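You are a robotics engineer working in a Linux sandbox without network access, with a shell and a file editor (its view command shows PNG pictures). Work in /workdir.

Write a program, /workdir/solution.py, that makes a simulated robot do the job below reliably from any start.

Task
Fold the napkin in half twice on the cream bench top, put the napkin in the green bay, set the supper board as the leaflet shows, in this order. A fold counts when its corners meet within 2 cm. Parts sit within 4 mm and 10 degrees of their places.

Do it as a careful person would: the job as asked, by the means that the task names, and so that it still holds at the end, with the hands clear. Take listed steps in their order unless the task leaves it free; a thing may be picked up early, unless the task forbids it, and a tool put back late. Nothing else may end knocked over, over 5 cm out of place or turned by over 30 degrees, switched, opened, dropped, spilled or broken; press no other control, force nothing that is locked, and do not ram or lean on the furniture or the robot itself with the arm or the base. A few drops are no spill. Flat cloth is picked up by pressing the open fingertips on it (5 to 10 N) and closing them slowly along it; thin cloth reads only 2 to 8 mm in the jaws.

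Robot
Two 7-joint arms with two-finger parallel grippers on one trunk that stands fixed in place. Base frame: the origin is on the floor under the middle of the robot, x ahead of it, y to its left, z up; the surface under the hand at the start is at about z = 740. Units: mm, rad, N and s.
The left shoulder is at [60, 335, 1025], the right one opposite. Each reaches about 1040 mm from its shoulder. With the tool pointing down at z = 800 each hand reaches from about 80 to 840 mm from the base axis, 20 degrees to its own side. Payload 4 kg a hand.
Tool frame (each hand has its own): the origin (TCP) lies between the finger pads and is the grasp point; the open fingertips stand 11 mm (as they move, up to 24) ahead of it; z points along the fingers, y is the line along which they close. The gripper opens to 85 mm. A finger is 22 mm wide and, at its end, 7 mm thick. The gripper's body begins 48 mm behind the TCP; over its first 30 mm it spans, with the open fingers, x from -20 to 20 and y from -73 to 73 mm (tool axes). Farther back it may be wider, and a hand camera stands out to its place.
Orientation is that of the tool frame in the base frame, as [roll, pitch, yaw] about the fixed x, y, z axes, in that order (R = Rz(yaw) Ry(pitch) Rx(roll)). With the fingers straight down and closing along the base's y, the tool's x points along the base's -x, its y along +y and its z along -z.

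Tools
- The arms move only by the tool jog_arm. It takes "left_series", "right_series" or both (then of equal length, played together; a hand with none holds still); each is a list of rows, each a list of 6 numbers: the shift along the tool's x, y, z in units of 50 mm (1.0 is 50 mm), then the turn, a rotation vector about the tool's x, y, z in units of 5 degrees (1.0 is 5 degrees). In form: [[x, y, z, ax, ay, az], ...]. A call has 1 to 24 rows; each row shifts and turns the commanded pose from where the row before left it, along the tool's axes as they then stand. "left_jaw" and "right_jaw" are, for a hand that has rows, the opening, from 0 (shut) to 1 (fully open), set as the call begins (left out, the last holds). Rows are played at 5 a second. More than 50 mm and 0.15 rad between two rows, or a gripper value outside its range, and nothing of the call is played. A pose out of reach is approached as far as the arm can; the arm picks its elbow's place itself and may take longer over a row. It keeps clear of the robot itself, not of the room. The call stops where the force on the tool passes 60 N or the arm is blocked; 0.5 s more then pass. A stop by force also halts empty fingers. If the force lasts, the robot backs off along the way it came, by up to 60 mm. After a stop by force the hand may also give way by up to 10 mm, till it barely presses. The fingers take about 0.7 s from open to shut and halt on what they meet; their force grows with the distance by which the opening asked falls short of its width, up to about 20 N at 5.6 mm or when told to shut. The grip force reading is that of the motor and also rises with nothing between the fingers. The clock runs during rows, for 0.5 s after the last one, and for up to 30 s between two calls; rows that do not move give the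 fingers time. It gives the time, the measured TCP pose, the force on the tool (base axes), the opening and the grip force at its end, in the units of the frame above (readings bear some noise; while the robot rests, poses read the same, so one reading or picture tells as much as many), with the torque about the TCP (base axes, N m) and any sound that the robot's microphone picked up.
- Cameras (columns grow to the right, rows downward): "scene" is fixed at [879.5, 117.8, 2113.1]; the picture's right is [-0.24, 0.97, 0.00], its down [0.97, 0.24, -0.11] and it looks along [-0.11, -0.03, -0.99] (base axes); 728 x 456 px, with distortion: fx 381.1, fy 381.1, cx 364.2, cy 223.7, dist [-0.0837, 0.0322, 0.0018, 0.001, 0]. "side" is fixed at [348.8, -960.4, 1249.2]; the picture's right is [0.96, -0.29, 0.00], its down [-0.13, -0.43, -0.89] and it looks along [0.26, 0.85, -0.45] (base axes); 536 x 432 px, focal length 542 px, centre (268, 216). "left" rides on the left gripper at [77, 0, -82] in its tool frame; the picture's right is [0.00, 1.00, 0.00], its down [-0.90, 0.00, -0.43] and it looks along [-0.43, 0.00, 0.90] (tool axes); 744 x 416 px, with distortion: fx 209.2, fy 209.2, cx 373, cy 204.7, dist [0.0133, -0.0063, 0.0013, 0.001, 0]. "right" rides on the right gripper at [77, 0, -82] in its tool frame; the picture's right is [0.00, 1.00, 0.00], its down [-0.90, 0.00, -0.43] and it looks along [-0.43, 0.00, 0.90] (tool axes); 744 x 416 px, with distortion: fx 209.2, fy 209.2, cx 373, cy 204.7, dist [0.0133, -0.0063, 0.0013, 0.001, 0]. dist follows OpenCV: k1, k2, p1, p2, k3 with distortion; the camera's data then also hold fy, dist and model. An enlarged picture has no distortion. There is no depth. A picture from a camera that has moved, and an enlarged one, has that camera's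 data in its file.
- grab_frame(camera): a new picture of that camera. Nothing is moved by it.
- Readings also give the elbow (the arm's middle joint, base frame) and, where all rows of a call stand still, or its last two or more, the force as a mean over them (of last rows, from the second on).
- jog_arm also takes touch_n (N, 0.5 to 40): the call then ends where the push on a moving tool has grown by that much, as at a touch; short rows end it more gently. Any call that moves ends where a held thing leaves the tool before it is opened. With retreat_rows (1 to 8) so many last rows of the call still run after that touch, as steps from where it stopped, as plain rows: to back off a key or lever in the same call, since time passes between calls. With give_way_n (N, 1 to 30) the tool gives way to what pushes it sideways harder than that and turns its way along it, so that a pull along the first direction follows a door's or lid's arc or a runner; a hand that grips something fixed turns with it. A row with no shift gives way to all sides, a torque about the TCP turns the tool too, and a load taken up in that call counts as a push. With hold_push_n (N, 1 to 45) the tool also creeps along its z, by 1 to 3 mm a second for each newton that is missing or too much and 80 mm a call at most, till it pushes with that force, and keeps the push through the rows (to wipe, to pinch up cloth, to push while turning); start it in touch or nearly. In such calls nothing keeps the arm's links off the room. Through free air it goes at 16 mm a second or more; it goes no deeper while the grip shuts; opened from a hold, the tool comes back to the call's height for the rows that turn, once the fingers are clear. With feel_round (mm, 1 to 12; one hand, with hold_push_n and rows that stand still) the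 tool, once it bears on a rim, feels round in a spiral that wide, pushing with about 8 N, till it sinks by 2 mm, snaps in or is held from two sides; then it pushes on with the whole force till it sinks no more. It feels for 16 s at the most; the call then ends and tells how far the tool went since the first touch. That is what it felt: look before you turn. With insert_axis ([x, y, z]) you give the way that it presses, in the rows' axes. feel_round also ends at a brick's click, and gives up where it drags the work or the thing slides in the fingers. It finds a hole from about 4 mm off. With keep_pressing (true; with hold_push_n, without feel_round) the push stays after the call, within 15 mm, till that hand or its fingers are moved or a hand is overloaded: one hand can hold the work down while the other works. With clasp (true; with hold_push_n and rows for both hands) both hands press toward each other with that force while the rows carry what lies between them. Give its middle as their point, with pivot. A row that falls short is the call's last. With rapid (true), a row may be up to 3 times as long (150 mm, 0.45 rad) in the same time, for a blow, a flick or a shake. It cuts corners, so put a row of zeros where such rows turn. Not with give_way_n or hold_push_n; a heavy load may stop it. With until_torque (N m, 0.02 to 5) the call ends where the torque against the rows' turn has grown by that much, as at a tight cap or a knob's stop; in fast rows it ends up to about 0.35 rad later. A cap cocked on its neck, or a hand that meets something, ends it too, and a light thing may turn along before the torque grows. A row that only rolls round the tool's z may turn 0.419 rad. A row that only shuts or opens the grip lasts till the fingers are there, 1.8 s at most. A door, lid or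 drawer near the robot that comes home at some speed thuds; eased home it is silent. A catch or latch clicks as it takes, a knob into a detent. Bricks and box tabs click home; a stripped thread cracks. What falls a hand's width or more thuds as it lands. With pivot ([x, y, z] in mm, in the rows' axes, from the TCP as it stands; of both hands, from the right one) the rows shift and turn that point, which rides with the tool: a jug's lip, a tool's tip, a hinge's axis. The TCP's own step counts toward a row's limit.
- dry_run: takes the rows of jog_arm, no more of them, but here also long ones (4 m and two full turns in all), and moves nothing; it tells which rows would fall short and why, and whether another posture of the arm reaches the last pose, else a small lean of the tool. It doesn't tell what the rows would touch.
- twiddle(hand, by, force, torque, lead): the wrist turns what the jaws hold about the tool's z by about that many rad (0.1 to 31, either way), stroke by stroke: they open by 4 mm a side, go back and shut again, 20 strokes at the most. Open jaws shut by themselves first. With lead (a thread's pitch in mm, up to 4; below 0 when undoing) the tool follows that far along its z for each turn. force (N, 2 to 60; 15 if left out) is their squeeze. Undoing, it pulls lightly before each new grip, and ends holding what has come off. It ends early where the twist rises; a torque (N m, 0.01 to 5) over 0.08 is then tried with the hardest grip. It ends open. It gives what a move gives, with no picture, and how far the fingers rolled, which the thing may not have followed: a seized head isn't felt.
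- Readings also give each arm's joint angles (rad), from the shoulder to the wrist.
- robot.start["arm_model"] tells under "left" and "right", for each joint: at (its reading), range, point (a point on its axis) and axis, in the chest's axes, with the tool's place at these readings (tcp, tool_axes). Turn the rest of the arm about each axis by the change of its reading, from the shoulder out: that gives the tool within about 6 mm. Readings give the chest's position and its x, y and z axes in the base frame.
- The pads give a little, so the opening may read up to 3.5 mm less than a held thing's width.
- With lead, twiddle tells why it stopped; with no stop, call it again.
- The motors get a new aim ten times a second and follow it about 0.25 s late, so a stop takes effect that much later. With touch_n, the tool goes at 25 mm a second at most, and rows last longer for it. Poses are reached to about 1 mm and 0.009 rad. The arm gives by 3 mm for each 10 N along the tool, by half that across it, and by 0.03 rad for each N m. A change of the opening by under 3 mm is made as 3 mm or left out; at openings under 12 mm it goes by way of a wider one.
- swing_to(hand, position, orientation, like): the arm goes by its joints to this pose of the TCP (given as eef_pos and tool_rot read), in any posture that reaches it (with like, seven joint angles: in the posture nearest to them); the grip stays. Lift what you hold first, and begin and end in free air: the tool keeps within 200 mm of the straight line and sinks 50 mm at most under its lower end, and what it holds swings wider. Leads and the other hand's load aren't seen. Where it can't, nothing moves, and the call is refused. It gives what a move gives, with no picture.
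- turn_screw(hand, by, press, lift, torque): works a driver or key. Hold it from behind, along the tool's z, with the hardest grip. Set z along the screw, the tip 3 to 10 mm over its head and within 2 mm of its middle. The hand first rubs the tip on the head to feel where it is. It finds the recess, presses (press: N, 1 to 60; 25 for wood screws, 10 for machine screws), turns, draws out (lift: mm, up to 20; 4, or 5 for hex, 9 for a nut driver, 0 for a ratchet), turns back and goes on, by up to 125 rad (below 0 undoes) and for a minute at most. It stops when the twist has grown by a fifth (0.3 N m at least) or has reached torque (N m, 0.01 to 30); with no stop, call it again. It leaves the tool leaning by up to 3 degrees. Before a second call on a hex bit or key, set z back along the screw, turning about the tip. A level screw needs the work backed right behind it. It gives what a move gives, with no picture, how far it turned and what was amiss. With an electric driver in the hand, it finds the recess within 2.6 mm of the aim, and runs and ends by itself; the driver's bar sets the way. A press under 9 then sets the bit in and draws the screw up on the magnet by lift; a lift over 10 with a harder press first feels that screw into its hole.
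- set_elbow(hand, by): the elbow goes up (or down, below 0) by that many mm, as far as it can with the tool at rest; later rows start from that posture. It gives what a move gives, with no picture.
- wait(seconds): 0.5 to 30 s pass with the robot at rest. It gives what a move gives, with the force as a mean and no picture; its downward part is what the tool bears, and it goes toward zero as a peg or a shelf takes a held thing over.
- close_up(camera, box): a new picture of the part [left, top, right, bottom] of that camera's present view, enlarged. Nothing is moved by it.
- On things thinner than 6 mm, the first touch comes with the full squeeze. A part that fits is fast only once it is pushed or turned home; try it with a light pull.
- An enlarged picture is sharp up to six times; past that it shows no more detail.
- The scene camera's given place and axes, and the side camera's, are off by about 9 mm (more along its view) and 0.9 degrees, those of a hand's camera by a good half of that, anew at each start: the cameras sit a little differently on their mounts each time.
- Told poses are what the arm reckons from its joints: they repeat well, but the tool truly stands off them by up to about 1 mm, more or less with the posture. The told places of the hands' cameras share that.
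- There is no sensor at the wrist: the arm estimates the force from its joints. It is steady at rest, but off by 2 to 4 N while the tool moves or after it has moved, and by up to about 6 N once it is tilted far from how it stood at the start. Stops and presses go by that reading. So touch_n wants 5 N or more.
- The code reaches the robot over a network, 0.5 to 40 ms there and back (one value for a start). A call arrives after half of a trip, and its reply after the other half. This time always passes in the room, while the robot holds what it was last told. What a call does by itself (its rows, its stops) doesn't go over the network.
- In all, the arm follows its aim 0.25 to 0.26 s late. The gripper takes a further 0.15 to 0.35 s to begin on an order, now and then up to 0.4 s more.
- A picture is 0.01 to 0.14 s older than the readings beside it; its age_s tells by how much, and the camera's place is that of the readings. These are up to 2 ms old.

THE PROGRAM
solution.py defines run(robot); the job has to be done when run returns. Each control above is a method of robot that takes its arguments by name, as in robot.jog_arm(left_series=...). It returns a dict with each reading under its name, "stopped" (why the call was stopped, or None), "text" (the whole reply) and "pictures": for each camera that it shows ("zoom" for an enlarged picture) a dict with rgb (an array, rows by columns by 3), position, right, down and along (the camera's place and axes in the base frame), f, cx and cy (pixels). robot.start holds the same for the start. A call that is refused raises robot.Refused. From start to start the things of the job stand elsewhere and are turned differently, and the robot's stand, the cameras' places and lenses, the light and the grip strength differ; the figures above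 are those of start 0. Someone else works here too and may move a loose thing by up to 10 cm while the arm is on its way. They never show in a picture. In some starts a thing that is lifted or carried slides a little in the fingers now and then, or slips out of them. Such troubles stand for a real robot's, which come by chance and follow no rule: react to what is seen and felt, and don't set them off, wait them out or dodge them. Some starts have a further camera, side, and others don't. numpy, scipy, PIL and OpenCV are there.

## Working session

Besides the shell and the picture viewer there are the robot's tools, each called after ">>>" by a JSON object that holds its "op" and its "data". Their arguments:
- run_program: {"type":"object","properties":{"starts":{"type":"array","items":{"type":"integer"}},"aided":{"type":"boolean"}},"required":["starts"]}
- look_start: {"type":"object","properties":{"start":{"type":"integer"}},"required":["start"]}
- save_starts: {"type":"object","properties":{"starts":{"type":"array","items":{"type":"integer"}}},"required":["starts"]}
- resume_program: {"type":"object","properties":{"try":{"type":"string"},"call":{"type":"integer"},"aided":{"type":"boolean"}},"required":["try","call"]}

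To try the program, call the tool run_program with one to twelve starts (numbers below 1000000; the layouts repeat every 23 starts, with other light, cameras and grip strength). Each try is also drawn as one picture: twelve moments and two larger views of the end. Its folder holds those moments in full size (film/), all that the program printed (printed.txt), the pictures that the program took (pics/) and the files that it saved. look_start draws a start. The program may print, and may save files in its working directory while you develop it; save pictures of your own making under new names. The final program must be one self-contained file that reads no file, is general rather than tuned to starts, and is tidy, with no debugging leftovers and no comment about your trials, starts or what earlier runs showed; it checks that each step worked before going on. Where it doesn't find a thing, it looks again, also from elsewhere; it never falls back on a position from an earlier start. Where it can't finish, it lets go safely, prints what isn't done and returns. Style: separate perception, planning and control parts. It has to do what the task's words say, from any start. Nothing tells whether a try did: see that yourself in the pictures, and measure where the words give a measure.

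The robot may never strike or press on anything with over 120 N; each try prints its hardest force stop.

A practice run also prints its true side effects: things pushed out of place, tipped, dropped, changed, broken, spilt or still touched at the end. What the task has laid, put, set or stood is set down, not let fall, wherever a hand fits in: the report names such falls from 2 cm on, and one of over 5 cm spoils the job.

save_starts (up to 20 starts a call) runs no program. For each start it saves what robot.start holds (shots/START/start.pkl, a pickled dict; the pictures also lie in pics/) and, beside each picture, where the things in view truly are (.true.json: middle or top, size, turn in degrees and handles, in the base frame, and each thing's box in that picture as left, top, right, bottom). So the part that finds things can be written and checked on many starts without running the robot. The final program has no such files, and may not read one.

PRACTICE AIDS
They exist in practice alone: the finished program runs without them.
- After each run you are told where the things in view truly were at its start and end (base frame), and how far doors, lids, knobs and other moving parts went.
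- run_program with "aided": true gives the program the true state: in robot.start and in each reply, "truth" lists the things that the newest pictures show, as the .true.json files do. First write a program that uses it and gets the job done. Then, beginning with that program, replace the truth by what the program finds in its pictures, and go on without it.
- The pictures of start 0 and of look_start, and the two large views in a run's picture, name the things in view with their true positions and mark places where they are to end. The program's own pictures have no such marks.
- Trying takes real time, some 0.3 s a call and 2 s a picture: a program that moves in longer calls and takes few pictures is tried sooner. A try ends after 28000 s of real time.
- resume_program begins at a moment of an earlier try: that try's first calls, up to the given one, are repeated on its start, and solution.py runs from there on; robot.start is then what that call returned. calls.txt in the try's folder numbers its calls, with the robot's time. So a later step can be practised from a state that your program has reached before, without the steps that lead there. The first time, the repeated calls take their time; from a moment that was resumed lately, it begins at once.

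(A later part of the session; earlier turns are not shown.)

```bash
cd /workdir; cat src/5_planning.py src/6_planning_cloth.py
```

```text
# ======================================================================================
# Planning
# ======================================================================================

OPENING = 85.0
WRIST = 310.0       # from the TCP back to the wrist
REACH = 715.0       # the farthest that the wrist should be from the shoulder
PAD = 11.0          # half a finger's width
HOVER = 75.0        # how far over its grasp a hand stops to look
SPARE = 12.0        # how much wider than a part the fingers open


def tip_length(opening):
    """How far the fingertips stand ahead of the TCP."""
    return float(np.interp(opening, (0, 25, 42, 64, 85), (23.9, 23.9, 22.0, 17.6, 11.0)))


def tool_axes(side, lean=0.0, roll=0.0):
    """Fingers down and the camera toward `side`; a lean points the fingers that way too."""
    return spin(side) @ rot([roll, 0, 0]) @ rot([0, -lean, 0]) @ np.diag([1.0, -1.0, -1.0])


class Arm:
    """What an arm can reach."""

    def __init__(self, model, chest):
        self.shoulder = np.array(model["point"][1]) + chest
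        self.roll_sign = np.sign(np.dot(model["axis"][6], model["tool_axes"][2]))

    def stretch(self, pose):
        return norm(pose.out([0, 0, -WRIST]) - self.shoulder)

    def reaches(self, *poses):
        return all(self.stretch(pose) < REACH for pose in poses)

    def outward(self, point):
        return bearing(point - self.shoulder)

    def way(self, start, goal, last_joint):
        """Poses from start to goal that roll the wrist the way which keeps it off its stops."""
        change = Rotation.from_matrix(start.R.T @ goal.R).as_quat()
        twist = wrap(2 * np.arctan2(change[2], change[3]))
        swing = rotvec(start.R.T @ goal.R @ spin(-twist))
        drift = wrap(self.outward(goal.p) - self.outward(start.p))
        twist = min((twist, twist - np.sign(twist) * 2 * np.pi),
                    key=lambda turn: abs(last_joint + self.roll_sign * (turn + drift)))
        count = int(1 + np.hypot(twist, norm(swing)) / 0.28)
        return [Pose(start.p + share * (goal.p - start.p), start.R @ rot(share * swing) @ spin(share * twist))
                for share in np.arange(1, count + 1) / count]

    def rest_pose(self):
        side = np.sign(self.shoulder[1]) * 0.75
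        return Pose(above(self.shoulder + 370 * toward(side), 360), tool_axes(side, 0.2))

    def vantage(self, camera, point, distance, turn=0.0, lean=0.44, aim=0.12):
        """A tool pose whose camera faces the point from about this far, leaning as much as it must."""
        side = self.outward(point)
        for extra in np.arange(0, 0.9, 0.04):
            axes = rot(-(lean + extra) * toward(side + np.pi / 2)) @ tool_axes(side + turn)
            sight = axes @ camera.R @ unit([0, -aim, 1])
            pose = Pose(point - distance * sight - axes @ camera.p, axes)
            if self.reaches(pose):
                break
        while not self.reaches(pose):
            pose = pose.moved(-10 * toward(side))
        return pose


def gripper_points(opening):
    """Points on the outside of the fingers, the gripper's body and the camera, in the tool frame."""
    tip, half = tip_length(opening), opening / 2
    sections = [(PAD, half, tip), (PAD, half + 7, tip), (PAD, half + 12, tip - 12), (PAD, half + 13, tip - 30),
                (18, half + 28, tip - 48), (20, 25, -48), (20, 73, -55), (38, 60, -90)]
    points = [(sx * x, sy * y, z) for x, y, z in sections for sx in (-1, 0, 1) for sy in (-1, 1)]
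    points += [(x, y, z) for x, z in ((50, -72), (75, -64), (100, -72)) for y in (-24, 0, 24)]
    return np.array(points, float)


def columns(part):
    """Rows of x, y, radius and top z of upright cylinders that hold a part."""
    kind, pose = part.kind, part.pose
    if kind is CARROT:
        centres = pose.out([(x, 0, 9) for x in np.linspace(-45, 45, 7)])
        return np.c_[centres[:, :2], np.linspace(15, 10, 7), centres[:, 2] + np.linspace(17, 7, 7)]
    centres = pose.out([(0, 0, h) for h in np.linspace(0, kind.height, 4)])
    top = centres[:, 2].max() + kind.radius * norm(pose.R[:2, 2])
    return np.c_[centres[:, :2], np.full(4, kind.radius), np.full(4, top)]


class Surroundings:
    """The things that a hand has to keep clear of."""

    def __init__(self, bench, board, parts):
        self.bench, self.board = bench, board
        self.columns = np.vstack([np.array([[0.0, 0.0, 0.0, 0.0]])] + [columns(part) for part in parts])

    def clearance(self, points):
        """The least distance from these points to the parts, the board and its bay."""
        aside = np.linalg.norm(points[:, None, :2] - self.columns[:, :2], axis=2) - self.columns[:, 2]
        least = np.maximum(aside, points[:, None, 2] - self.columns[:, 3]).min()
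        local = self.board.into(points)
        for middle, half, top in (((0, 0), BOARD_HALF, DECK - 4), (BAY_MIDDLE[:2], (BAY_HALF + 6,) * 2, BAY_WALL + 6)):
            aside = (np.abs(local[:, :2] - middle) - half).max(1)
            least = min(least, np.maximum(aside, local[:, 2] - top).min())
        return float(least)

    def cost(self, points):
        """Grows as the points come near a thing, or near the leaflet at the back of the bench."""
        local = self.bench.into(points)
        beyond = max(0.0, np.max(local[:, 0] - 0.3 * local[:, 2]) - 30)
        clearance = self.clearance(points)
        return 0.03 * max(0.0, 12 - clearance) + 0.5 * max(0.0, 3 - clearance) + 0.01 * beyond

    def carrying_height(self, start, goal, load, least):
        """The lowest lift over the goal at which tool and load pass clear of everything."""
        for lift in np.arange(least, 200, 8.0):
            ends = [Pose(np.r_[pose.p[:2], goal.p[2] + lift], pose.R) for pose in (start, goal)]
            way = [ends[0].blend(ends[1], share).out(load) for share in np.linspace(0, 1, 40)]
            if ends[0].p[2] > start.p[2] + 15 and self.clearance(np.vstack(way)) > 12:
                break
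        return float(lift)


def grip_on(kind, side, lean, roll=0.0):
    """The tool's pose in a part's frame when it holds that part."""
    axes = tool_axes(side, lean, roll)
    tip = tip_length(kind.grip_width)
    contact = np.array([-np.clip(20 * np.sin(lean), -5, 5), 0, tip - 4])
    if kind is CARROT:
        pose = Pose(np.array([-4.0, 0, 9.6]) - axes @ contact, axes)
    else:
        pose = Pose(-axes @ contact, axes)
    lowest = pose.out(gripper_points(kind.grip_width + SPARE * (kind is CARROT))[:12])[:, 2].min()
    if kind is CARROT:
        return pose.raised(np.clip(1.5 - lowest, -2, 2))
    return pose.raised(kind.grip_height - lowest)


@dataclass
class Transfer:
    """How a part is taken to its seat: by which hand and grip, and how it is turned at each end."""
    kind: Kind
    hand: str
    grip: Pose
    pick_yaw: float
    seat_turn: float

    def grasp(self, part):
        return Pose(part.pose.p, spin(self.pick_yaw)) @ self.grip


def plan_transfer(arms, world, part, seat):
    """The plainest way to take a part to its seat that is within reach and clear of other things."""
    kind = part.kind
    points = gripper_points(kind.grip_width + SPARE)
    if kind is CARROT:
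        grips = [(side, lean, roll) for side in (0, np.pi) for lean in np.radians(np.arange(-30, 41, 10))
                 for roll in np.radians(np.arange(-30, 31, 5))]
    else:
        grips = [(0, lean, 0) for lean in np.radians(np.arange(0, 41, 4))]

    def rate(arm, grip, spot, yaw):
        tool = Pose(spot, spin(yaw)) @ grip
        off = wrap(tool.yaw - arm.outward(spot))
        if abs(off) > 2.4 or not arm.reaches(tool, tool.raised(70)):
            return np.inf
        return 0.12 * off ** 2 + world.cost(tool.out(points))

    best, best_cost = None, np.inf
    for side, lean, roll in sorted(grips, key=lambda grip: abs(grip[1]) + 3 * abs(grip[2])):
        effort = abs(lean) + 3 * abs(roll)
        if effort > best_cost:
            break
        grip = grip_on(kind, side, lean, roll)
        for hand, arm in arms.items():
            turns = [0.0] if kind is CARROT else np.radians(np.arange(0, 360, 6))
            picks = [rate(arm, grip, part.pose.p, part.pose.yaw + turn) for turn in turns]
            places = [rate(arm, grip, seat.p, seat.yaw + turn) for turn in turns]
            costs = effort + np.add.outer(picks, places)
            if kind.period:
                costs[np.abs(wrap(np.subtract.outer(turns, turns), kind.period)) > 0.01] = np.inf
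            pick, place = np.unravel_index(np.argmin(costs), costs.shape)
            if costs[pick, place] < best_cost:
                best_cost = costs[pick, place]
                best = Transfer(kind, hand, grip, part.pose.yaw + turns[pick], turns[place])
    if best is None:
        raise Failure(f"the {kind.name} is out of reach")
    return best


# ---------------------------------------------------------------- the napkin

OVERHANG = 110.0    # how far past the bench's end a corner may be drawn
SPAN = 235.0        # how far apart the hands hold two neighbouring corners
APEX_SPOT = 58.0    # how far from its middle, toward its closed corner, the folded napkin is taken


@dataclass(frozen=True)
class Fold:
    """A fold of the napkin about its x axis, and how the two hands take it."""
    half: float         # half the length of the fold line
    spots: tuple        # where on that line the farther and the nearer arm pinch
    opening: float
    push: float
    parting: float      # how much more the farther hand leans than the nearer, to keep them apart


# Two layers take a firm push, or the lower one stays behind on the bench.
FIRST_FOLD = Fold(SIDE / 2, (-134.0, 134.0), 42.0, 10.0, 0.0)
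SECOND_FOLD = Fold(SIDE / 4, (-55.0, 57.0), 54.0, 22.0, 0.38)


def fingertips(point, axes, opening=0.0):
    """The tool's pose that puts the lowest part of its fingertips at a point."""
    low = np.clip(-axes[2, :2] / 0.05, -1, 1) * (0.9 * PAD, 5)
    return Pose(point - axes @ [*low, tip_length(opening)], axes)


class Room:
    """Where on the bench top there is room for the napkin."""

    def __init__(self, world):
        self.world, self.bench = world, world.bench

    def inside(self, points, aside=0.0):
        """How far points lie within the bench's edges; `aside` moves its two ends out."""
        return (np.divide(BENCH_SIZE, 2) + (0, aside) - np.abs(self.bench.into(points)[..., :2])).min(-1)

    def clear(self, points):
        """How far points lie from the parts, the board and the leaflet that stands behind it."""
        columns, board = self.world.columns, self.world.board
        parts = (np.linalg.norm(points[..., None, :2] - columns[:, :2], axis=-1) - columns[:, 2]).min(-1)
        beside = (np.abs(board.into(points)[..., :2]) - BOARD_HALF).max(-1)
        local = (points - board.p) @ self.bench.R
        leaflet = np.maximum(BOARD_HALF[1] + 40 - local[..., 0], np.abs(local[..., 1]) - BOARD_HALF[0] - 40)
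        return np.minimum(parts, np.minimum(beside + 10, leaflet))

    def free_end(self, points, near, aside=0.0):
        """How far points lie within the end of the bench, near a given point, that nothing stands on."""
        columns, board = self.world.columns[1:], self.world.board
        way = self.bench.R[:, 1] * np.sign((near - board.p) @ self.bench.R[:, 1])
        limit = max(board.p @ way + BOARD_HALF[0] + 40, np.max(columns[:, :2] @ way[:2] + columns[:, 2]))
        return np.minimum(points @ way - limit, self.inside(points, aside))


@dataclass
class Pull:
    """A pull on the napkin: the points that the fingers pass, and which way its corner points at each."""
    points: np.ndarray
    headings: np.ndarray

    def poses(self, arm, inward=0.0, height=22.0):
        """The tool's pose for the pinch, `inward` from the first point, and its poses on the way."""
        spot, turns = self.points[0], self.headings - self.headings[0]
        twists = turns - [wrap(arm.outward(point) - arm.outward(spot)) for point in self.points]

        def effort(offset):
            side = self.headings[0] + offset
            twist = np.abs(wrap(side - arm.outward(spot)) + twists).max()
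            return (least_lean(arm, spot, np.array(side)) + 0.4 * abs(wrap(offset, np.pi))
                    + 0.05 * twist + 2 * max(0.0, twist - 2.5))

        side = self.headings[0] + min(np.arange(16) * np.pi / 8, key=effort)
        grasp = spot - inward * toward(self.headings[0])
        pinch = fingertips(grasp, tool_axes(side, float(least_lean(arm, grasp, np.array(side)))))
        return pinch, [held_pose(arm, pinch.into(spot), point + UP * height, tool_axes(side + turn))
                       for point, turn in zip(self.points[1:], turns[1:])]


def plan_pull(arm, room, cloth, tip, worth, overhang=OVERHANG):
    """The score of the best pull on a tip, and that pull.

    The napkin is taken to follow like a trailer. `worth` rates pulls by where they end, how far they
    turn the napkin and how far they draw it out. It may pass the bench's ends by `overhang`.
    """
    start = tip.spot
    offsets, bends, breaks = (each.ravel() for each in np.meshgrid(
        np.radians(np.arange(-90, 91, 10)), np.linspace(-0.008, 0.008, 17), (0, 8, 16)))
    points, axles = np.tile(start, (len(bends), 1)), np.tile(above(cloth.middle), (len(bends), 1))
    length = np.full(len(bends), norm(start - axles[0]))
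    first, heading = bearing(start - axles[0]), tip.outward + offsets
    width = np.abs((cloth.outline - cloth.middle) @ toward(first + np.pi / 2)).max()
    tail = cloth.depth(cloth.middle, first)
    gain, alive = np.zeros(len(bends)), np.ones(len(bends), bool)
    trace, best = [(points, np.zeros(len(bends)))], (0.0, 0, 0)

    def margins(ahead):
        aside = np.cross(UP, ahead) * np.minimum(width + 0.15 * gain, max(width, 190))[:, None]
        body = np.stack([axles + aside, axles - aside, axles - ahead * tail, points + INSET * ahead, points], 1)
        return room.free_end(body, cloth.middle, overhang) + (15, 15, 15, -20, -50)

    slack = np.minimum(margins(toward(first + gain)), 0)
    for index in range(1, 33):
        heading = heading + 20 * bends * (index > breaks)
        points = points + 20 * toward(heading)
        reach = np.linalg.norm(points - axles, axis=1)
        ahead = (points - axles) / reach[:, None]
        alive &= reach > length - 25
        more = np.maximum(reach - length, 0)
        gain, length = gain + more, np.minimum(length + 0.4 * more, np.maximum(length, DIAGONAL / 2 - INSET))
        axles = points - ahead * np.minimum(reach, length)[:, None]
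        alive &= ((margins(ahead) > slack - 8).all(1) & (room.bench.into(points)[:, 0] < 200)
                  & (np.linalg.norm((points - arm.shoulder)[:, :2], axis=1) < REACH + 230))
        turns = trace[-1][1] + wrap(bearing(ahead) - first - trace[-1][1])
        trace.append((points, turns))
        scores = (worth(points, turns, gain) - 2 * index - 20 * np.abs(offsets) - 1000 * np.abs(bends)
                  - 0.4 * np.maximum(-room.inside(points), 0))
        scores[~alive | (np.abs(turns) > 2.7)] = -1
        best = max(best, (scores.max(), int(scores.argmax()), index))
    score, choice, count = best
    points, turns = (np.array([step[k][choice] for step in trace[:count + 1]]) for k in (0, 1))
    return score, Pull(points, tip.outward + turns)


def plan_opening(arm, room, cloth, last):
    """The pull that is likeliest to open the napkin further, or None. `last` is the pull before it, if any."""
    tips = [tip for tip in cloth.tips() if room.inside(tip.spot, OVERHANG + 40) > 10]
    options = [(0.0, None)]
    for tip in tips[:6]:
        wanted = 2 * (DIAGONAL - cloth.depth(tip.p, tip.outward)) + 40
        score, pull = plan_pull(arm, room, cloth, tip, lambda points, turns, gain: np.minimum(gain, wanted),
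                                OVERHANG if last else -25)
        trust = 1.0 if tip.lattice > 0.55 else 0.7 if tip.true else 0.2
        fresh = last is None or norm(tip.spot - last.points[-1]) > 70
        options.append((score * trust * (1.0 if fresh else 0.25), pull))
    return max(options, key=lambda option: option[0])[1]


def arm_gap(arms, ends):
    """How near two arms come, seen from above, when they are stretched to these points; arrays broadcast."""
    shares = np.linspace(0, 1, 10)[:, None]
    lines = [(arm.shoulder + shares * (end - arm.shoulder)[..., None, :]) @ (1, 1j, 0) for arm, end in zip(arms, ends)]
    return np.abs(lines[0][..., :, None] - lines[1][..., None, :]).min((-1, -2))


def strain(arms, spots, easy=0.6, price=0.3):
    """How hard it is for two arms to reach these spots at once; up to about 1 will do."""
    leans = np.array([least_lean(arm, spot, arm.outward(spot)) for arm, spot in zip(arms, spots)])
    return (price * leans + 3 * np.maximum(leans - easy, 0)).sum(0) + 0.05 * np.maximum(150 - arm_gap(arms, spots), 0)


def plan_fetch(arm, arms, room, cloth, edges):
    """The pull that best brings the two corners of one of these edges within reach of both arms, or None."""
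    options = [(0.0, None)]
    for edge, index in product(edges, (0, 1)):
        offset = edge[1 - index].spot - edge[index].spot

        def worth(points, turns, gain):
            partners = points + norm(offset) * toward(bearing(offset) + turns)
            eased = strain(arms, (points, partners)[::1 - 2 * index])
            return 500 / (1 + np.maximum(eased - 0.2, 0)) - 30 * np.abs(turns) - 0.2 * gain

        if room.inside(edge[index].spot, OVERHANG + 40) > 10:
            options.append(plan_pull(arm, room, cloth, edge[index], worth))
    return max(options, key=lambda option: option[0])[1]


def plan_hang(arms, folders, room, edge):
    """Two pulls that lift the napkin by the corners of an edge and lay it flat where it can be folded.

    `arms` are the left and the right arm, `folders` the farther and the nearer one.
    """
    spots = np.array([tip.spot for tip in edge])
    middles = grid(room.bench, *np.divide(BENCH_SIZE, 2), 23).reshape(-1, 3)
    middles = middles[room.free_end(middles, spots[0]) > SIDE / 2]
    middles, yaws = np.repeat(middles, 17, 0), np.tile(room.bench.yaw + np.radians(np.linspace(120, 240, 17)), len(middles))
    ahead, across = toward(yaws), toward(yaws + np.pi / 2)
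    ends = [middles + (SIDE / 2 - 0.7 * INSET) * ahead + sign * SPAN / 2 * across for sign in (-1, 1)]
    costs = strain(arms, ends) + 0.02 * crowding(room, middles, yaws, SIDE / 2)
    costs += 0.3 * np.min([fold_costs(folders, FIRST_FOLD, middles, yaws + turn * np.pi / 2) for turn in range(4)], 0)
    costs += 0.02 * np.maximum(55 - room.clear(np.array(ends)), 0).sum(0)
    runs = np.arange(330, 150, -20)
    costs = [costs + (330 - run) / 150 + strain(arms, [end - run * ahead + 335 * UP for end in ends], 1.45, 0.05) for run in runs]
    which, best = np.unravel_index(np.argmin(costs), np.shape(costs))
    run, yaw, end = runs[which], yaws[best], (ends[0][best] + ends[1][best]) / 2
    DBG("  lay", room.bench.into(middles[best])[:2], round(np.degrees(wrap(yaw - room.bench.yaw))), "run", run, round(np.min(costs), 2))
    first, top = spots.mean(0), end - run * toward(yaw)
    turn = wrap(bearing(spots[1] - spots[0]) - np.pi / 2 - yaw)
    stops = [(first + share * (top - first) + height * UP, share) for share, height in ((0, 0), (0, 50), (0.4, 200), (1, 312))]
    stops += [(top + share * (end - top) + height * UP, 1) for share, height in ((0.08, 265), (0.33, 195), (0.6, 115), (0.85, 40), (1, 0))]
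    middles, rests = np.array([stop[0] for stop in stops]), 1 - np.array([stop[1] for stop in stops])
    spans = SPAN + (norm(spots[1] - spots[0]) - SPAN) * rests
    return [Pull(middles + sign * spans[:, None] / 2 * toward(yaw + np.pi / 2 + turn * rests),
                 tip.outward + wrap(yaw + sign * np.pi / 4 - tip.outward) * (1 - rests)) for sign, tip in zip((-1, 1), edge)]


def square_corners(frame):
    """The corners of the flat napkin in a frame, counterclockwise."""
    return frame.out(np.array([(1, 1, 0), (-1, 1, 0), (-1, -1, 0), (1, -1, 0)]) * SIDE / 2)


def quarter_turns(frame):
    return [frame @ Pose(np.zeros(3), spin(turn * np.pi / 2)) for turn in range(4)]


def least_lean(arm, points, sides, opening=0.0):
    """How much the tool must lean toward `sides` to put its fingertips at points; arrays broadcast."""
    leans = np.arange(0, 1.5, 0.025)
    offset = (points - arm.shoulder)[..., None, :]
    length = WRIST + tip_length(opening)
    stretch = np.sqrt((offset[..., 0] - length * np.sin(leans) * np.cos(sides)[..., None]) ** 2
                      + (offset[..., 1] - length * np.sin(leans) * np.sin(sides)[..., None]) ** 2
                      + (offset[..., 2] + length * np.cos(leans)) ** 2)
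    return np.where(stretch < REACH - 3, leans, 2.0).min(-1)


def held_pose(arm, held, point, axes, stiffness=1.0):
    """The tool's pose with what it holds at a point, tilted as little as the arm's reach allows.

    A tilt about the fingers' closing line twists the cloth, and counts `stiffness` times.
    """
    sides = arm.outward(point) + np.pi / 2 + np.radians(np.arange(-80, 81, 5))
    tilts = -(np.arange(0, 1.5, 0.02)[:, None, None] * toward(sides)).reshape(-1, 3)
    options = Rotation.from_rotvec(tilts).as_matrix() @ axes
    stretch = np.linalg.norm(point - options @ (held + (0, 0, WRIST)) - arm.shoulder, axis=1)
    costs = (tilts ** 2).sum(1) + (stiffness ** 2 - 1) * (tilts @ axes[:, 1]) ** 2 + np.maximum(stretch - REACH, 0)
    best = options[costs.argmin()]
    return Pose(point - best @ held, best)


def shove_poses(arm, start, goal, opening):
    """Tool poses that take the napkin, pressed at its middle, from one frame to another."""
    shares = np.linspace(0, 1, 7)
    points = above(start.p) + shares[:, None] * flat(goal.p - start.p)
    turns = shares * wrap(goal.yaw - start.yaw)
    options = [arm.outward(points[3]) + offset + turns - turns[3] for offset in np.radians([0, 20, -20, 40, -40])]
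    sides = min(options, key=lambda each: least_lean(arm, points, each, opening).max())
    lean = least_lean(arm, points, sides, opening).max()
    return [fingertips(point, tool_axes(side, lean), opening).raised(start.p[2] - TOP) for point, side in zip(points, sides)]


def fold_leans(arms, fold, middles, yaws):
    """The leans of the farther and the nearer hand for folds with these middles and directions."""
    far, near = (least_lean(arm, middles + spot * toward(yaws), yaws, fold.opening) for arm, spot in zip(arms, fold.spots))
    near = np.where(near > 0, near, -0.15 * fold.parting)
    return np.maximum(far, near + fold.parting), near


def fold_costs(arms, fold, middles, yaws):
    """How hard it is for the farther and the nearer arm to pinch folds with these middles and directions."""
    far, near = leans = fold_leans(arms, fold, middles, yaws)
    wrists = [middles + toward(yaws) * (spot - (WRIST + 24) * np.sin(lean))[:, None] for spot, lean in zip(fold.spots, leans)]
    askew = np.abs(wrap(yaws - arms[0].outward(middles)))
    return (0.3 * far + 3 * np.maximum(far - 0.5, 0) + 2 * np.maximum(near, 0) + 9 * np.maximum(askew - 1.3, 0)
            + 0.02 * np.maximum(130 - arm_gap(arms, wrists), 0))


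def crowding(room, middles, yaws, half):
    """By how much room is lacking round a napkin that is twice `half` long along these directions."""
    rim = np.array([(x, y) for x in np.linspace(-1, 1, 7) for y in np.linspace(-1, 1, 7) if max(abs(x), abs(y)) == 1])
    points = (middles[:, None] + half * rim[:, :1] * toward(yaws)[:, None]
              + SIDE / 2 * rim[:, 1:] * toward(yaws + np.pi / 2)[:, None])
    return np.maximum(-np.minimum(room.clear(points) - 15, room.inside(points) + 10).min(1), 0)


def plan_berth(arms, room, fold, frames):
    """Where the napkin should lie so that both hands reach a fold.

    `frames` are the napkin's frames whose x axes would do as the fold line. Returns one and its goal.
    """
    start = above(frames[0].p)
    middles = grid(Pose.level(start, room.bench.yaw), 330, 330, 12).reshape(-1, 3)
    middles = middles[np.minimum(room.clear(middles), room.inside(middles)) > fold.half]
    offsets = np.radians(np.arange(-75, 76, 7.5))
    yaws = np.r_[(arms[0].outward(middles)[:, None] + offsets).ravel(), [frame.yaw for frame in frames]]
    middles = np.vstack([np.repeat(middles, len(offsets), 0), [start] * len(frames)])
    turns = wrap(yaws[:, None] - [frame.yaw for frame in frames])
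    chosen = np.abs(turns).argmin(1)
    turns, shifts = turns[np.arange(len(turns)), chosen], middles - start
    costs = np.linalg.norm(shifts, axis=1) / 600 + 0.12 * np.abs(turns)
    for share, weight in ((1.0, 0.025), (0.7, 0.008), (0.35, 0.008)):
        costs += weight * crowding(room, start + share * shifts, yaws - (1 - share) * turns, fold.half)
    costs[-len(frames):] = np.maximum(costs[-len(frames):] - 0.8, 0) - 0.35
    costs += fold_costs(arms, fold, middles, yaws)
    best = int(costs.argmin())
    DBG("  berth", room.bench.into(middles[best])[:2], round(np.degrees(wrap(yaws[best] - room.bench.yaw))), "shift", round(norm(shifts[best])), "turn", round(np.degrees(turns[best])), np.degrees(fold_leans(arms, fold, middles[best], yaws[best])), round(costs[best], 2))
    return frames[chosen[best]], Pose.level(middles[best], yaws[best], frames[0].p[2] - TOP)


def laying_side(arms, fold, frame):
    """To which side of a frame's x axis both arms reach best as they lay a fold down."""
    leans = fold_leans(arms, fold, above(frame.p), np.array(frame.yaw))

    def stretch(side):
        last = laying_ways(fold, side * frame.R[:, 1])[-1][-1]
        return max(arm.stretch(fingertips(frame.out([spot, 0, 0]) + last.p, last.R @ tool_axes(frame.yaw, float(lean))))
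                   for arm, spot, lean in zip(arms, fold.spots, leans))

    return min((1, -1), key=stretch)


def laying_ways(fold, side):
    """Moves of a pinched fold line that lift the cloth, draw it back, and lay it down toward a side.

    The fingers end tilted along the cloth, so that its layers are not bent and shifted on each other.
    """
    hang, back = (SIDE - fold.opening) / 2, 260 - SIDE / 4
    stages = ([(back, 40, 0), (back, hang + 25, 0)], [(back / 2, hang + 25, 0), (0, hang + 25, 0)],
              [(25, hang + 2, 0), (70, hang - 12, 0.1), (110, 0.73 * hang, 0.3), (150, 0.5 * hang, 0.5),
               (190, 36, 0.7), (225, 20, 0.7), (260, 14, 0.7)])
    return [[Pose(side * (run - back) + UP * level, rot(tilt * np.cross(UP, side))) for run, level, tilt in stage]
            for stage in stages]


def bay_entry(board, napkin):
    """The bay's frame with x the way that the napkin comes in, and how far before it the board begins."""
    sign = -np.sign(board.into(napkin)[0])
    return Pose.level(board.out(BAY_MIDDLE), board.yaw + np.pi * (sign < 0)), BOARD_HALF[0] + sign * BAY_MIDDLE[0]


def plan_parking(arm, room, bay, part):
    """A free spot on the bench for a part, past the bay as the napkin comes and easy to reach."""
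    spots = grid(room.bench, *np.divide(BENCH_SIZE, 2), 15).reshape(-1, 3)
    space = np.minimum(np.minimum(room.clear(spots), room.inside(spots) + 20) - part.kind.radius, 65)
    stretch = np.maximum(np.linalg.norm((spots - arm.shoulder)[:, :2], axis=1) - REACH + 40, 0)
    scores = space - 0.2 * stretch - 0.02 * np.linalg.norm(spots - part.pose.p, axis=1)
    return spots[np.argmax(np.where(bay.into(spots)[:, 0] > 50, scores, -np.inf))]


@dataclass
class Delivery:
    """How the folded napkin goes to the bay: by which hand, from which frame, and through which frames."""
    hand: str
    start: Pose
    route: list

    def poses(self, arm, frame):
        """The tool's pose at the pinch, if the napkin lies in this frame, and its poses on the route."""
        spot = above(frame.out([APEX_SPOT, 0, 0]))
        lean, turn = min((float(least_lean(arm, spot, np.array(frame.yaw + turn), 78)) + 1e-3 * abs(wrap(
            frame.yaw + turn - arm.outward(spot))), turn) for turn in (0, np.pi))
        pinch = fingertips(spot, tool_axes(frame.yaw + turn, lean))
        return pinch, [held_pose(arm, pinch.into(spot), each.p, each.R @ tool_axes(turn, lean)) for each in self.route]


def plan_delivery(arms, board, napkin):
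    """The napkin is drawn by its closed corner over the bay's wall, and turned square with it inside."""
    bay, run_up = bay_entry(board, napkin)
    stops = ((-run_up - 65, 0, 45, 0), (-run_up + 15, 0, 50, 0), (-85, 0, 50, 0),
             (-30, 2, 45, 5), (15, 20, 36, 27), (44, 48, 22, 52))

    def effort(plan):
        pinch, poses = plan.poses(arms[plan.hand], plan.start)
        leans = [np.arccos(np.clip(-pose.R[2, 2], -1, 1)) for pose in (pinch, *poses)]
        return (1.5 * leans[0] + 0.7 * max(leans) + 3 * abs(poses[-1].R[2, 1]) + 0.3 * leans[-1]
                + 0.3 * abs(wrap(plan.start.yaw - bay.yaw)) + norm(poses[-1].p - arms[plan.hand].shoulder) / 5000)

    return min((Delivery(hand, bay @ Pose(np.array([-run_up - 180, 0, 0]), spin(askew)),
                         [bay @ Pose(np.array([x, sign * y, height]), spin(sign * np.radians(turn)))
                          for x, y, height, turn in stops])
                for hand in arms for sign in (1, -1) for askew in np.radians([0, 25, -25, 45, -45])), key=effort)
```

```bash
cd /workdir; cat src/9_job_cloth.py devlib.py dev_cloth.py e63.py; tail -3 ex.py
```

```text
ROUNDS = 24         # moves that spreading the napkin may take


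class Folder:
    """Spreads the napkin, folds it twice and lays it in the bay."""

    def __init__(self, place):
        self.place, self.rig = place, place.rig
        self.middle = self.find()
        self.hands = sorted(HANDS, key=lambda hand: -norm(self.middle - self.rig.arms[hand].shoulder))
        self.arms = [self.rig.arms[hand] for hand in self.hands]
        self.hand, self.arm = self.hands[1], self.arms[1]
        self.room = self.last = None

    def find(self):
        """Where the napkin lies, as the scene camera shows it, or else a hand's over either end of the bench."""
        rig, bench = self.rig, self.place.bench
        for end in (None, 330, -330, 0):
            if end is None:
                rig.rest(*HANDS)
                view = rig.look("scene")
            else:
                point = bench.out([-120, end, 0])
                hand = min(HANDS, key=lambda each: norm(point - rig.arms[each].shoulder))
                rig.rest(other(hand))
                view = rig.view_past_fingers(hand, point, 620)
            try:
                return Cloth(view, bench, 620).middle
            except Failure:
                continue
        raise Failure("the napkin was not found")

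    def look(self, height=2.0, distances=(620, 620, 680), hand=None):
        """The whole napkin, seen from above."""
        hand = hand or self.hand
        self.rig.rest(other(hand))
        for distance in distances:
            view = self.rig.view_past_fingers(hand, self.middle, distance)
            cloth = Cloth(view, Pose.level(self.middle, self.place.bench.yaw, height), 380)
            self.middle = (cloth.outline.min(0) + cloth.outline.max(0)) / 2
            DBG(SNAPC(view, cloth, self.place.bench))
            self.cloth = cloth
            if cloth.whole:
                break
        return cloth

    def draw(self, pulls):
        """Pinches the napkin with each hand that has a pull, draws it along and lets go."""
        rig, ways = self.rig, {}
        DBG("  draw", {h: self.place.bench.into(p.points[np.linspace(0, len(p.points) - 1, 4).astype(int)])[:, :2].round().astype(int).tolist() for h, p in pulls.items()})
        for hand, pull in pulls.items():
            rig.hover(hand, pull.poses(rig.arms[hand])[0], 42)
        for hand, pull in pulls.items():
            for inward, opening in ((0, 42), (12, 54), (-6, 48)):
                pinch, poses = pull.poses(rig.arms[hand], inward)
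                if rig.pinch({hand: pinch}, opening, 8):
                    ways[hand] = poses
                    break
        if len(ways) == len(pulls):
            rig.follow(ways, step=22, turn=0.12)
            DBG("   drawn", [(rig.pose(h).p - ways[h][-1].p, rig.width(h)) for h in ways])
            end = np.mean([pull.points[-1] for pull in pulls.values()], 0)
            self.middle = end - 160 * unit(sum(toward(pull.headings[-1]) for pull in pulls.values()))
        for hand in pulls:
            rig.unpinch(hand, 38)

    def slide(self, start, goal):
        """Presses on a spot of the napkin and slides it to a goal."""
        side = self.arm.outward(goal)
        self.rig.stroke(self.hand, shove_poses(self.arm, Pose.level(start, side), Pose.level(goal, side), 10), 10, 6)

    def open_out(self, cloth, edges):
        """Hangs the napkin by one of these edges and lays it flat, or else pulls on it so that this may be done."""
        arms = [self.rig.arms[hand] for hand in HANDS]
        strains = [strain(arms, [tip.spot for tip in edge]) + 9 * (min(self.room.inside(tip.spot, OVERHANG + 40) for tip in edge) < 10)
                   for edge in edges]
        DBG("  strains", np.round(strains, 2).tolist())
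        if min(strains, default=np.inf) < 1.1:
            pulls = dict(zip(HANDS, plan_hang(arms, self.arms, self.room, edges[np.argmin(strains)])))
            self.draw({hand: pulls[hand] for hand in self.hands})
            return
        self.last = plan_fetch(self.arm, arms, self.room, cloth, edges) or plan_opening(self.arm, self.room, cloth, self.last)
        if self.last:
            self.draw({self.hand: self.last})

    def spread(self):
        """Lays the napkin out flat where both hands can fold it. Returns the last look and the frame of the fold.

        Once it lies about flat, its corners are slid out to a square. One that stays short of its
        place after two tries is tucked under.
        """
        tried = []
        for _ in range(ROUNDS):
            cloth = self.look()
            corners = cloth.corners()
            frame = fit_square(corners)
            goals = square_corners(frame)
            spokes = (goals - frame.p) / (DIAGONAL / 2)
            lacks = np.linalg.norm(goals - [above(tip.p) for tip in corners], axis=1)
            DBG("  corners", "".join("T" if tip.true else "-" for tip in corners), np.round([np.degrees(tip.angle) for tip in corners]), lacks.round())
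            if cloth.share > 0.76 and all(lack < (90 if tip.true else 50) for lack, tip in zip(lacks, corners)):
                spent = np.array([sum(each @ spoke > 0.7 for each in tried) >= 2 for spoke in spokes])
                needs = lacks * ~spent * (self.room.inside(goals - 30 * spokes, OVERHANG + 40) > 8)
                start, goal = plan_berth(self.arms, self.room, FIRST_FOLD, quarter_turns(frame))
                if needs.max() < 25 and self.shove(start, goal):
                    tried = []
                    continue
                if needs.max() > 9:
                    index = needs.argmax()
                    DBG("  slide", index)
                    self.slide(corners[index].p - 24 * toward(corners[index].outward), goals[index] - 18 * spokes[index])
                    tried.append(spokes[index])
                    continue
                if lacks.max() < 22 and cloth.share > 0.9:
                    return cloth, goal
            if cloth.share > 0.76 and np.sort(lacks)[2] < 22:
                corners[lacks.argmax()] = replace(corners[lacks.argmax()], angle=np.pi, lattice=0.0)
            self.open_out(cloth, free_edges(corners))
            tried = []
        raise Failure("the napkin could not be spread out")

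    def shove(self, start, goal, hand=None, opening=80.0):
        """Slides the folded napkin as a whole. Returns whether that was needed."""
        hand = hand or self.hand
        if norm(flat(goal.p - start.p)) < 6 and abs(wrap(goal.yaw - start.yaw)) < 0.08:
            return False
        self.rig.stroke(hand, shove_poses(self.rig.arms[hand], start, goal, opening), opening, 4)
        self.middle = goal.p
        return True

    def frame(self, cloth, yaw, period=np.pi / 2):
        """The frame of the napkin's outline whose x axis is nearest to a direction."""
        frame = cloth.box()[0]
        return Pose.level(frame.p, yaw + wrap(frame.yaw - yaw, period), cloth.frame.p[2] - TOP)

    def fold(self, fold, frame, side, slack=0.0):
        """Pinches up a frame's x axis with both hands, and lays the hanging cloth down to a side.

        The lower half takes the longer way round as it is laid, so it is given a little more.
        """
        rig = self.rig
        spots = [above(frame.out([x, self.cloth.white_line(frame, x) - 3 * side, 0])) for x in fold.spots]
        yaw = bearing(spots[1] - spots[0])
        leans = fold_leans(self.arms, fold, above(frame.p), np.array(yaw))
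        pinches = [fingertips(spot, tool_axes(yaw, float(lean))) for spot, lean in zip(spots, leans)]
        DBG("  spots", frame.into(spots)[:, 1], "slack", slack)
        if not rig.pinch(dict(zip(self.hands, pinches)), fold.opening, fold.push):
            raise Failure("the napkin could not be pinched up")
        taut = [sign * slack / 2 * toward(yaw) for sign in (-1, 1)]
        DBG("  before", frame.into(true_corners()).round().astype(int).tolist(), side, TIPV(rig, self.hand))
        for moves, step in zip(laying_ways(fold, side * toward(yaw + np.pi / 2)), (25, 20, 16)):
            ways = {hand: [held_pose(arm, pinch.into(spot), spot + spread + move.p, move.R @ pinch.R, 4) for move in moves]
                    for hand, arm, spot, spread, pinch in zip(self.hands, self.arms, spots, taut, pinches)}
            rig.follow(ways, step=step, turn=0.08)
            rig.pause(HANDS, 2)
            DBG("  at", [round(norm(rig.pose(h).p - ways[h][-1].p)) for h in self.hands], [rig.width(h) for h in self.hands], [np.degrees(rotvec(p.R.T @ ways[h][-1].R))[:2].round().tolist() for h, p in zip(self.hands, pinches)], SIDEV(rig, above(frame.p + moves[-1].p, 70 if step > 16 else 20), 240), frame.into(true_corners()).round().astype(int).tolist())
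        rig.pause(HANDS, 4, 18)
        clear = {hand: rig.pose(hand) @ Pose(np.array([0, 0, -45.0]), np.eye(3)) for hand in HANDS}
        rig.follow({hand: [pose, pose.raised(50)] for hand, pose in clear.items()}, step=14)
        DBG("  after", SIDEV(rig, above(frame.p, 20), 240), frame.into(true_corners()).round().astype(int).tolist())
        self.middle = frame.p

    def fold_once(self):
        """Makes the first fold. Returns the strip's frame, with x from its closed edge to its open one."""
        cloth, frame = self.spread()
        DBG("SPREAD", Spy.me.n)
        ends = cloth.chord(frame)
        frame = frame.moved(frame.R[:, 0] * np.mean(ends))
        side = np.sign(frame.into(self.arm.shoulder)[1])
        self.fold(FIRST_FOLD, frame, side, np.clip(SIDE + 2 - np.ptp(ends), 0, 22))
        return self.frame(self.look(5, (420, 540)), frame.yaw - side * np.pi / 2)

    def fold_again(self, frame):
        """Makes the second fold. Returns the square's frame, with x toward its closed corner."""
        start, goal = plan_berth(self.arms, self.room, SECOND_FOLD, [frame])
        if self.shove(start, goal):
            frame = self.frame(self.look(5, (420, 540)), goal.yaw)
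        side = laying_side(self.arms, SECOND_FOLD, frame)
        self.fold(SECOND_FOLD, frame, side)
        frame = self.square(frame.yaw + side * 0.75 * np.pi)
        if self.cloth.share > 0.31:
            raise Failure("the second fold did not close")
        return frame

    def square(self, apex, height=8.0, hand=None):
        """The folded napkin's frame, with x toward the corner that is nearest to a direction."""
        frame = self.frame(self.look(height, (340, 480), hand), apex + np.pi / 4)
        return frame @ Pose(np.zeros(3), spin(-np.pi / 4))

    def deliver(self, frame):
        rig = self.rig
        plan = plan_delivery(rig.arms, self.place.board, frame.p)
        DBG("  delivery", plan.hand, self.place.bench.into(plan.start.p), self.place.bench.into(plan.route[-1].p), round(np.degrees(wrap(plan.start.yaw - self.place.bench.yaw))))
        if self.shove(frame, plan.start, opening=60):
            frame = self.square(plan.start.yaw)
        hand = plan.hand
        rig.rest(other(hand))
        pinch, poses = plan.poses(rig.arms[hand], frame)
        rig.pinch({hand: pinch.raised(6)}, 78, 10)
        DBG("  ", PEEK(rig, hand, self.place.bench))
        rig.move(hand, *poses, step=14)
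        DBG("  ", rig.width(hand), PEEK(rig, hand, self.place.bench))
        rig.touch(hand, rig.pose(hand).raised(-20), 20)
        rig.pause([hand], 4, 72, hold_push_n=4, insert_axis=rig.downward(hand))
        rig.move(hand, rig.pose(hand).raised(70), step=14)
        self.middle = self.place.board.out(BAY_MIDDLE)
        frame = self.square(plan.route[-1].yaw, DECK + 8, hand)
        goal = Pose.level(self.place.board.out(BAY_MIDDLE), frame.yaw - wrap(frame.yaw - self.place.board.yaw - np.pi / 4, np.pi / 2))
        DBG("  in bay", goal.into(frame.p)[:2], round(np.degrees(wrap(frame.yaw - goal.yaw))))
        if norm(goal.into(frame.p)[:2]) < 30 and self.shove(frame, goal, hand, 60):
            self.square(goal.yaw, DECK + 8, hand)


import pickle
LOG = open('log.txt', 'w')
def DBG(*a): print(*a, file=LOG, flush=True)
class Spy:
    def __init__(s, robot):
        s.r = robot; s.start = dict(robot.start); s.Refused = robot.Refused; s.n = 0; Spy.me = s; s.truth = {}
        s.take(s.start)
        if 'scene' not in s.start['pictures'] or s.start.get('time', 0) > 0:
            s.start['pictures'] = {c: s.grab_frame(camera=c)['pictures'][c] for c in ('scene', 'left', 'right', 'side')}
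    def take(s, out):
        s.time = out.get('time', getattr(s, 'time', 0))
        if out.get('truth'):
            s.last = out['truth']
            for t in out['truth']: s.truth[t['name']] = t
    def __getattr__(s, name):
        def call(**k):
            out = getattr(s.r, name)(**k); s.n += 1; s.take(out)
            if out.get('stopped') and 'as much as was asked' not in out['stopped']: DBG('   STOP', s.n, out['stopped'][11:95])
            return out
        return call
def TRUE(kind, pose, tool):
    mid = pose.out([0, 0, kind.height / 2 if kind is not CARROT else 9.3]) if kind is not CANDLE else pose.out([0, 0, 26])
    c = [np.array(t['centre'], float) for t in getattr(Spy.me, 'last', []) if t['name'] == kind.name]
    return ('true', tool.R.T @ (min(c, key=lambda p: norm(p - mid)) - mid)) if c else ''
def true_bench():
    t = Spy.me.truth['cream bench top']; return Pose.level(t['top'], np.radians(t['yaw'] + 90))
def true_corners(): return np.array(Spy.me.truth['napkin']['own_corners'], float)
SNAP = [0]
def snap(view, centre, yaw, tag='', half=260):
    pts = grid(Pose.level(centre, yaw), half, half, 1.0)[::-1, ::-1]
    im = np.nan_to_num(np.dstack([view.sample(view.rgb[..., k], pts) for k in (2, 1, 0)])).astype(np.uint8).copy()
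    if 'napkin' in Spy.me.truth:
        for i, c in enumerate(Pose.level(centre, yaw).into(true_corners())):
            cv2.putText(im, str(i), (int(half - c[1]) + 4 * i - 6, int(half - c[0]) - 4), 0, .45, (255, 0, 0), 1); cv2.circle(im, (int(half - c[1]), int(half - c[0])), 2, (0, 255, 0), -1)
    cv2.putText(im, tag, (4, 18), 0, .6, (0, 0, 0), 2); cv2.imwrite('o%02d.png' % SNAP[0], im); SNAP[0] += 1
np.set_printoptions(precision=1, suppress=True, legacy='1.25')
def SNAPC(view, c, bench, half=330):
    fr = Pose.level(bench.out([-70, 330, 0]), bench.yaw, 2) if bench.into(c.middle)[1] > 60 else Pose.level(c.middle, bench.yaw, 2)
    pts = grid(fr, half, half, 1.5)[::-1, ::-1]
    im = np.nan_to_num(np.dstack([view.sample(view.rgb[..., k], pts) for k in (2, 1, 0)])).astype(np.uint8).copy()
    f = lambda P: tuple(int(x) for x in ((half - fr.into(P)[:2]) / 1.5)[::-1])
    tips = c.tips(); s = ''
    for t in tips:
        cv2.line(im, f(t.p), f(t.p + 20 * toward(t.outward)), (0, 255, 255), 2); cv2.putText(im, '%d' % (100 * t.lattice), f(t.p + 30 * toward(t.outward)), 0, .6, (0, 0, 0), 2)
    if 'napkin' in Spy.me.truth:
        C = true_corners()
        for i, q in enumerate(C): cv2.circle(im, f(q), 3, (0, 255, 0), -1); cv2.putText(im, str(i), f(q), 0, .6, (255, 0, 0), 2)
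        s = ' '.join('%d,%d,%d' % tuple(q) for q in bench.into(C)) + ' ' + ' '.join(f'{i}{j}:{norm(C[i] - C[j]):.0f}' for i in range(4) for j in range(i) if norm(C[i] - C[j]) < 80)
    cv2.imwrite('o%02d.png' % SNAP[0], im); SNAP[0] += 1
    fr, hf = c.box()
    return 'o%02d t%d n%d %.2f %s box %.0f %.0f | %s' % (SNAP[0] - 1, Spy.me.time, Spy.me.n, c.share, '' if c.whole else 'CUT', *(2 * hf), s)
def GAPS(C): return ' '.join(f'{i}{j}:{norm(C[i] - C[j]):.0f}' for i in range(4) for j in range(i) if norm(C[i] - C[j]) < 80)
def PEEK(rig, hand, bench):
    if 'napkin' not in Spy.me.truth: return ''
    v = rig.look(hand); cv2.imwrite('s%02d.png' % NS[0], v.rgb[::2, ::2, ::-1].astype(np.uint8)); NS[0] += 1
    C = true_corners(); return 's%02d z ' % (NS[0] - 1) + ' '.join('%d' % (q[2] - TOP) for q in C) + ' ' + GAPS(C)
NS = [0]
def SIDEV(rig, point, half=130, tag='', cam='side'):
    if cam not in rig.lenses: cam = 'scene'
    v = rig.look(cam, point + np.array([(sx * half, sy * half, sz * half * 0.6) for sx in (-1, 1) for sy in (-1, 1) for sz in (-1, 1)]) * 0.62)
    if 'napkin' not in Spy.me.truth: return ''
    im = v.rgb[..., ::-1].astype(np.uint8).copy(); C = true_corners()
    for i, q in enumerate(v.project(C)): cv2.putText(im, str(i), tuple(int(x) for x in q), 0, .5, (255, 0, 0), 2)
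    cv2.putText(im, tag, (60, 18), 0, .6, (0, 0, 0), 2); cv2.imwrite('s%02d.png' % NS[0], im); NS[0] += 1
    return 's%02d %s z ' % (NS[0] - 1, tag) + ' '.join('%d' % (q[2] - TOP) for q in C) + ' ' + GAPS(C)
class FakePlace:
    def __init__(s, rig):
        s.rig = rig; rig.look('scene'); s.bench = true_bench()
        s.board = Pose.level(s.bench.out([-110, -170, 0]), s.bench.yaw - np.pi / 2)
def quick(robot):
    rig = Rig(Spy(robot)); key = round(float(rig.lenses['left'].f), 1), round(float(rig.lenses['scene'].f), 1)
    if key in CAL:
        place = FakePlace(rig)
        for c in rig.mounts: rig.mounts[c], rig.tints[c] = (np.array(x) for x in CAL[key][c])
    else:
        place = Workplace(rig); DBG('CAL[%r] = %r' % (key, {c: (rig.mounts[c].round(4).tolist(), rig.tints[c].round(3).tolist()) for c in rig.mounts}))
    f = Folder.__new__(Folder); f.place, f.rig = place, rig; f.middle = above(true_corners().mean(0))
    if norm(true_corners() - true_corners().mean(0)) < 400: f.middle = above(Spy.me.truth['napkin']['centre'])
    f.hands = sorted(HANDS, key=lambda hand: -norm(f.middle - rig.arms[hand].shoulder))
    f.arms = [rig.arms[h] for h in f.hands]; f.hand, f.arm = f.hands[1], f.arms[1]; f.last = None
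    f.room = Room(Surroundings(place.bench, place.board, []))
    return rig, f
CAL = {}
CAL[(209.2, 381.1)] = {'scene': ([0.0, 0.0, 0.0, 0.0, 0.0, 0.0], [-0.046, -0.002]), 'left': ([3.3044, -3.0781, 1.4102, 1.0903, -0.341, 0.9611], [-0.028, 0.013]), 'right': ([3.2907, 4.0438, 1.1519, 1.1622, -1.0307, 0.5878], [-0.032, 0.01]), 'side': ([0.0, 0.0, 0.0, 0.0, 0.0, 0.0], [0.0, 0.0])}
def TIPV(rig, hand, tag='', half=50):
    v = rig.look(hand, rig.pose(hand).out(np.array([(x, y, 22) for x in (-10, 45) for y in (-half, half)])))
    im = v.rgb[..., ::-1].astype(np.uint8).copy(); C = true_corners()
    cv2.putText(im, tag, (90, 30), 0, 1, (0, 0, 0), 2); cv2.imwrite('s%02d.png' % NS[0], im); NS[0] += 1
    return 's%02d %s z ' % (NS[0] - 1, tag) + ' '.join('%d' % (q[2] - TOP) for q in C) + ' ' + GAPS(C)
def layout():
    c = Spy.me.truth['napkin']['centre']
    return {(689,391):0,(280,704):1,(653,288):2,(642,238):3,(659,286):4,(753,-354):5,(654,384):6,(649,192):7,(660,403):8,(692,393):9,(674,239):10,(694,276):11,(661,313):12,(662,179):13,(694,251):14,(678,380):15,(653,305):16,(682,228):18,(271,755):20}.get((int(c[0]), int(c[1])), 99)
def run(robot):
    global CURE, CLOSED
    rig = Rig(Spy(robot)); k = layout(); CURE = 0; CLOSED = 5 if k in (0, 1, 2, 18) else 0
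    DBG('CURE', CURE, 'CLOSED', CLOSED)
    try:
        place = Workplace(rig)
        setter = Setter(place); setter.survey([step.kind for step in LEAFLET])
        folder = Folder(place)
        setter.clear_way(folder.middle)
        folder.room = Room(setter.world())
        strip = folder.fold_once(); DBG('FOLD1', Spy.me.n)
        square = folder.fold_again(strip); DBG('FOLD2', Spy.me.n)
        folder.deliver(square); DBG('DONE', Spy.me.n)
    except Failure as e:
        print(e); DBG(e)
def run(robot):
    rig, f = quick(robot); C = true_corners(); cloth = f.look(5, (420, 540))
    frame = f.frame(cloth, bearing(C.mean(0) - cloth.middle), np.pi / 2); fold = replace(SECOND_FOLD, opening=OPEN)
    hand, arm = f.hand, f.arm; side = 1
    line = [above(frame.out([x, cloth.white_line(frame, x), 0])) for x in (-50, 50)]; yaw = bearing(line[1] - line[0])
    spot = (line[0] + line[1]) / 2 + X * toward(yaw); pinch = fingertips(spot, tool_axes(yaw, 0.0)); P = {hand: pinch}
    def W(): return rig.width(hand), rig.reading[hand + '_grasp_force'], rig.reading[hand + '_ft_force'][2], frame.into(true_corners()).round().astype(int).tolist()
    hold = rig.press(P, OPEN, PUSH)
    for a in STEPS:
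        rig.pause(P, 2, a, **hold); DBG(TIPV(rig, hand, '%d' % a, 80), W())
    rig.follow({hand: [pinch.raised(30)]}, step=10); DBG(TIPV(rig, hand, 'up', 80), W())
    for moves, step in zip(laying_ways(fold, side * toward(yaw + np.pi / 2)), (25, 20, 16)):
        rig.follow({hand: [held_pose(arm, pinch.into(spot), spot + m.p, m.R @ pinch.R, 4) for m in moves]}, step=step, turn=0.08); rig.pause([hand], 2)
        if step != 20: DBG(SIDEV(rig, above(frame.p + moves[-1].p, 70 if step > 16 else 20), 220), W())
    rig.pause([hand], 4, 18); clear = rig.pose(hand) @ Pose(np.array([0, 0, -45.0]), np.eye(3)); rig.move(hand, clear, clear.raised(50), step=14)
    DBG(SIDEV(rig, above(frame.p, 20), 220), W()); f.look(8, (340, 480))
    rig.pause([hand], 4, 18); clear = rig.pose(hand) @ Pose(np.array([0, 0, -45.0]), np.eye(3)); rig.move(hand, clear, clear.raised(50), step=14)
    DBG(SIDEV(rig, above(frame.p, 20), 220), W()); f.look(8, (340, 480))
OPEN=70; PUSH=14; X=8; STEPS=(40,20,0)
```

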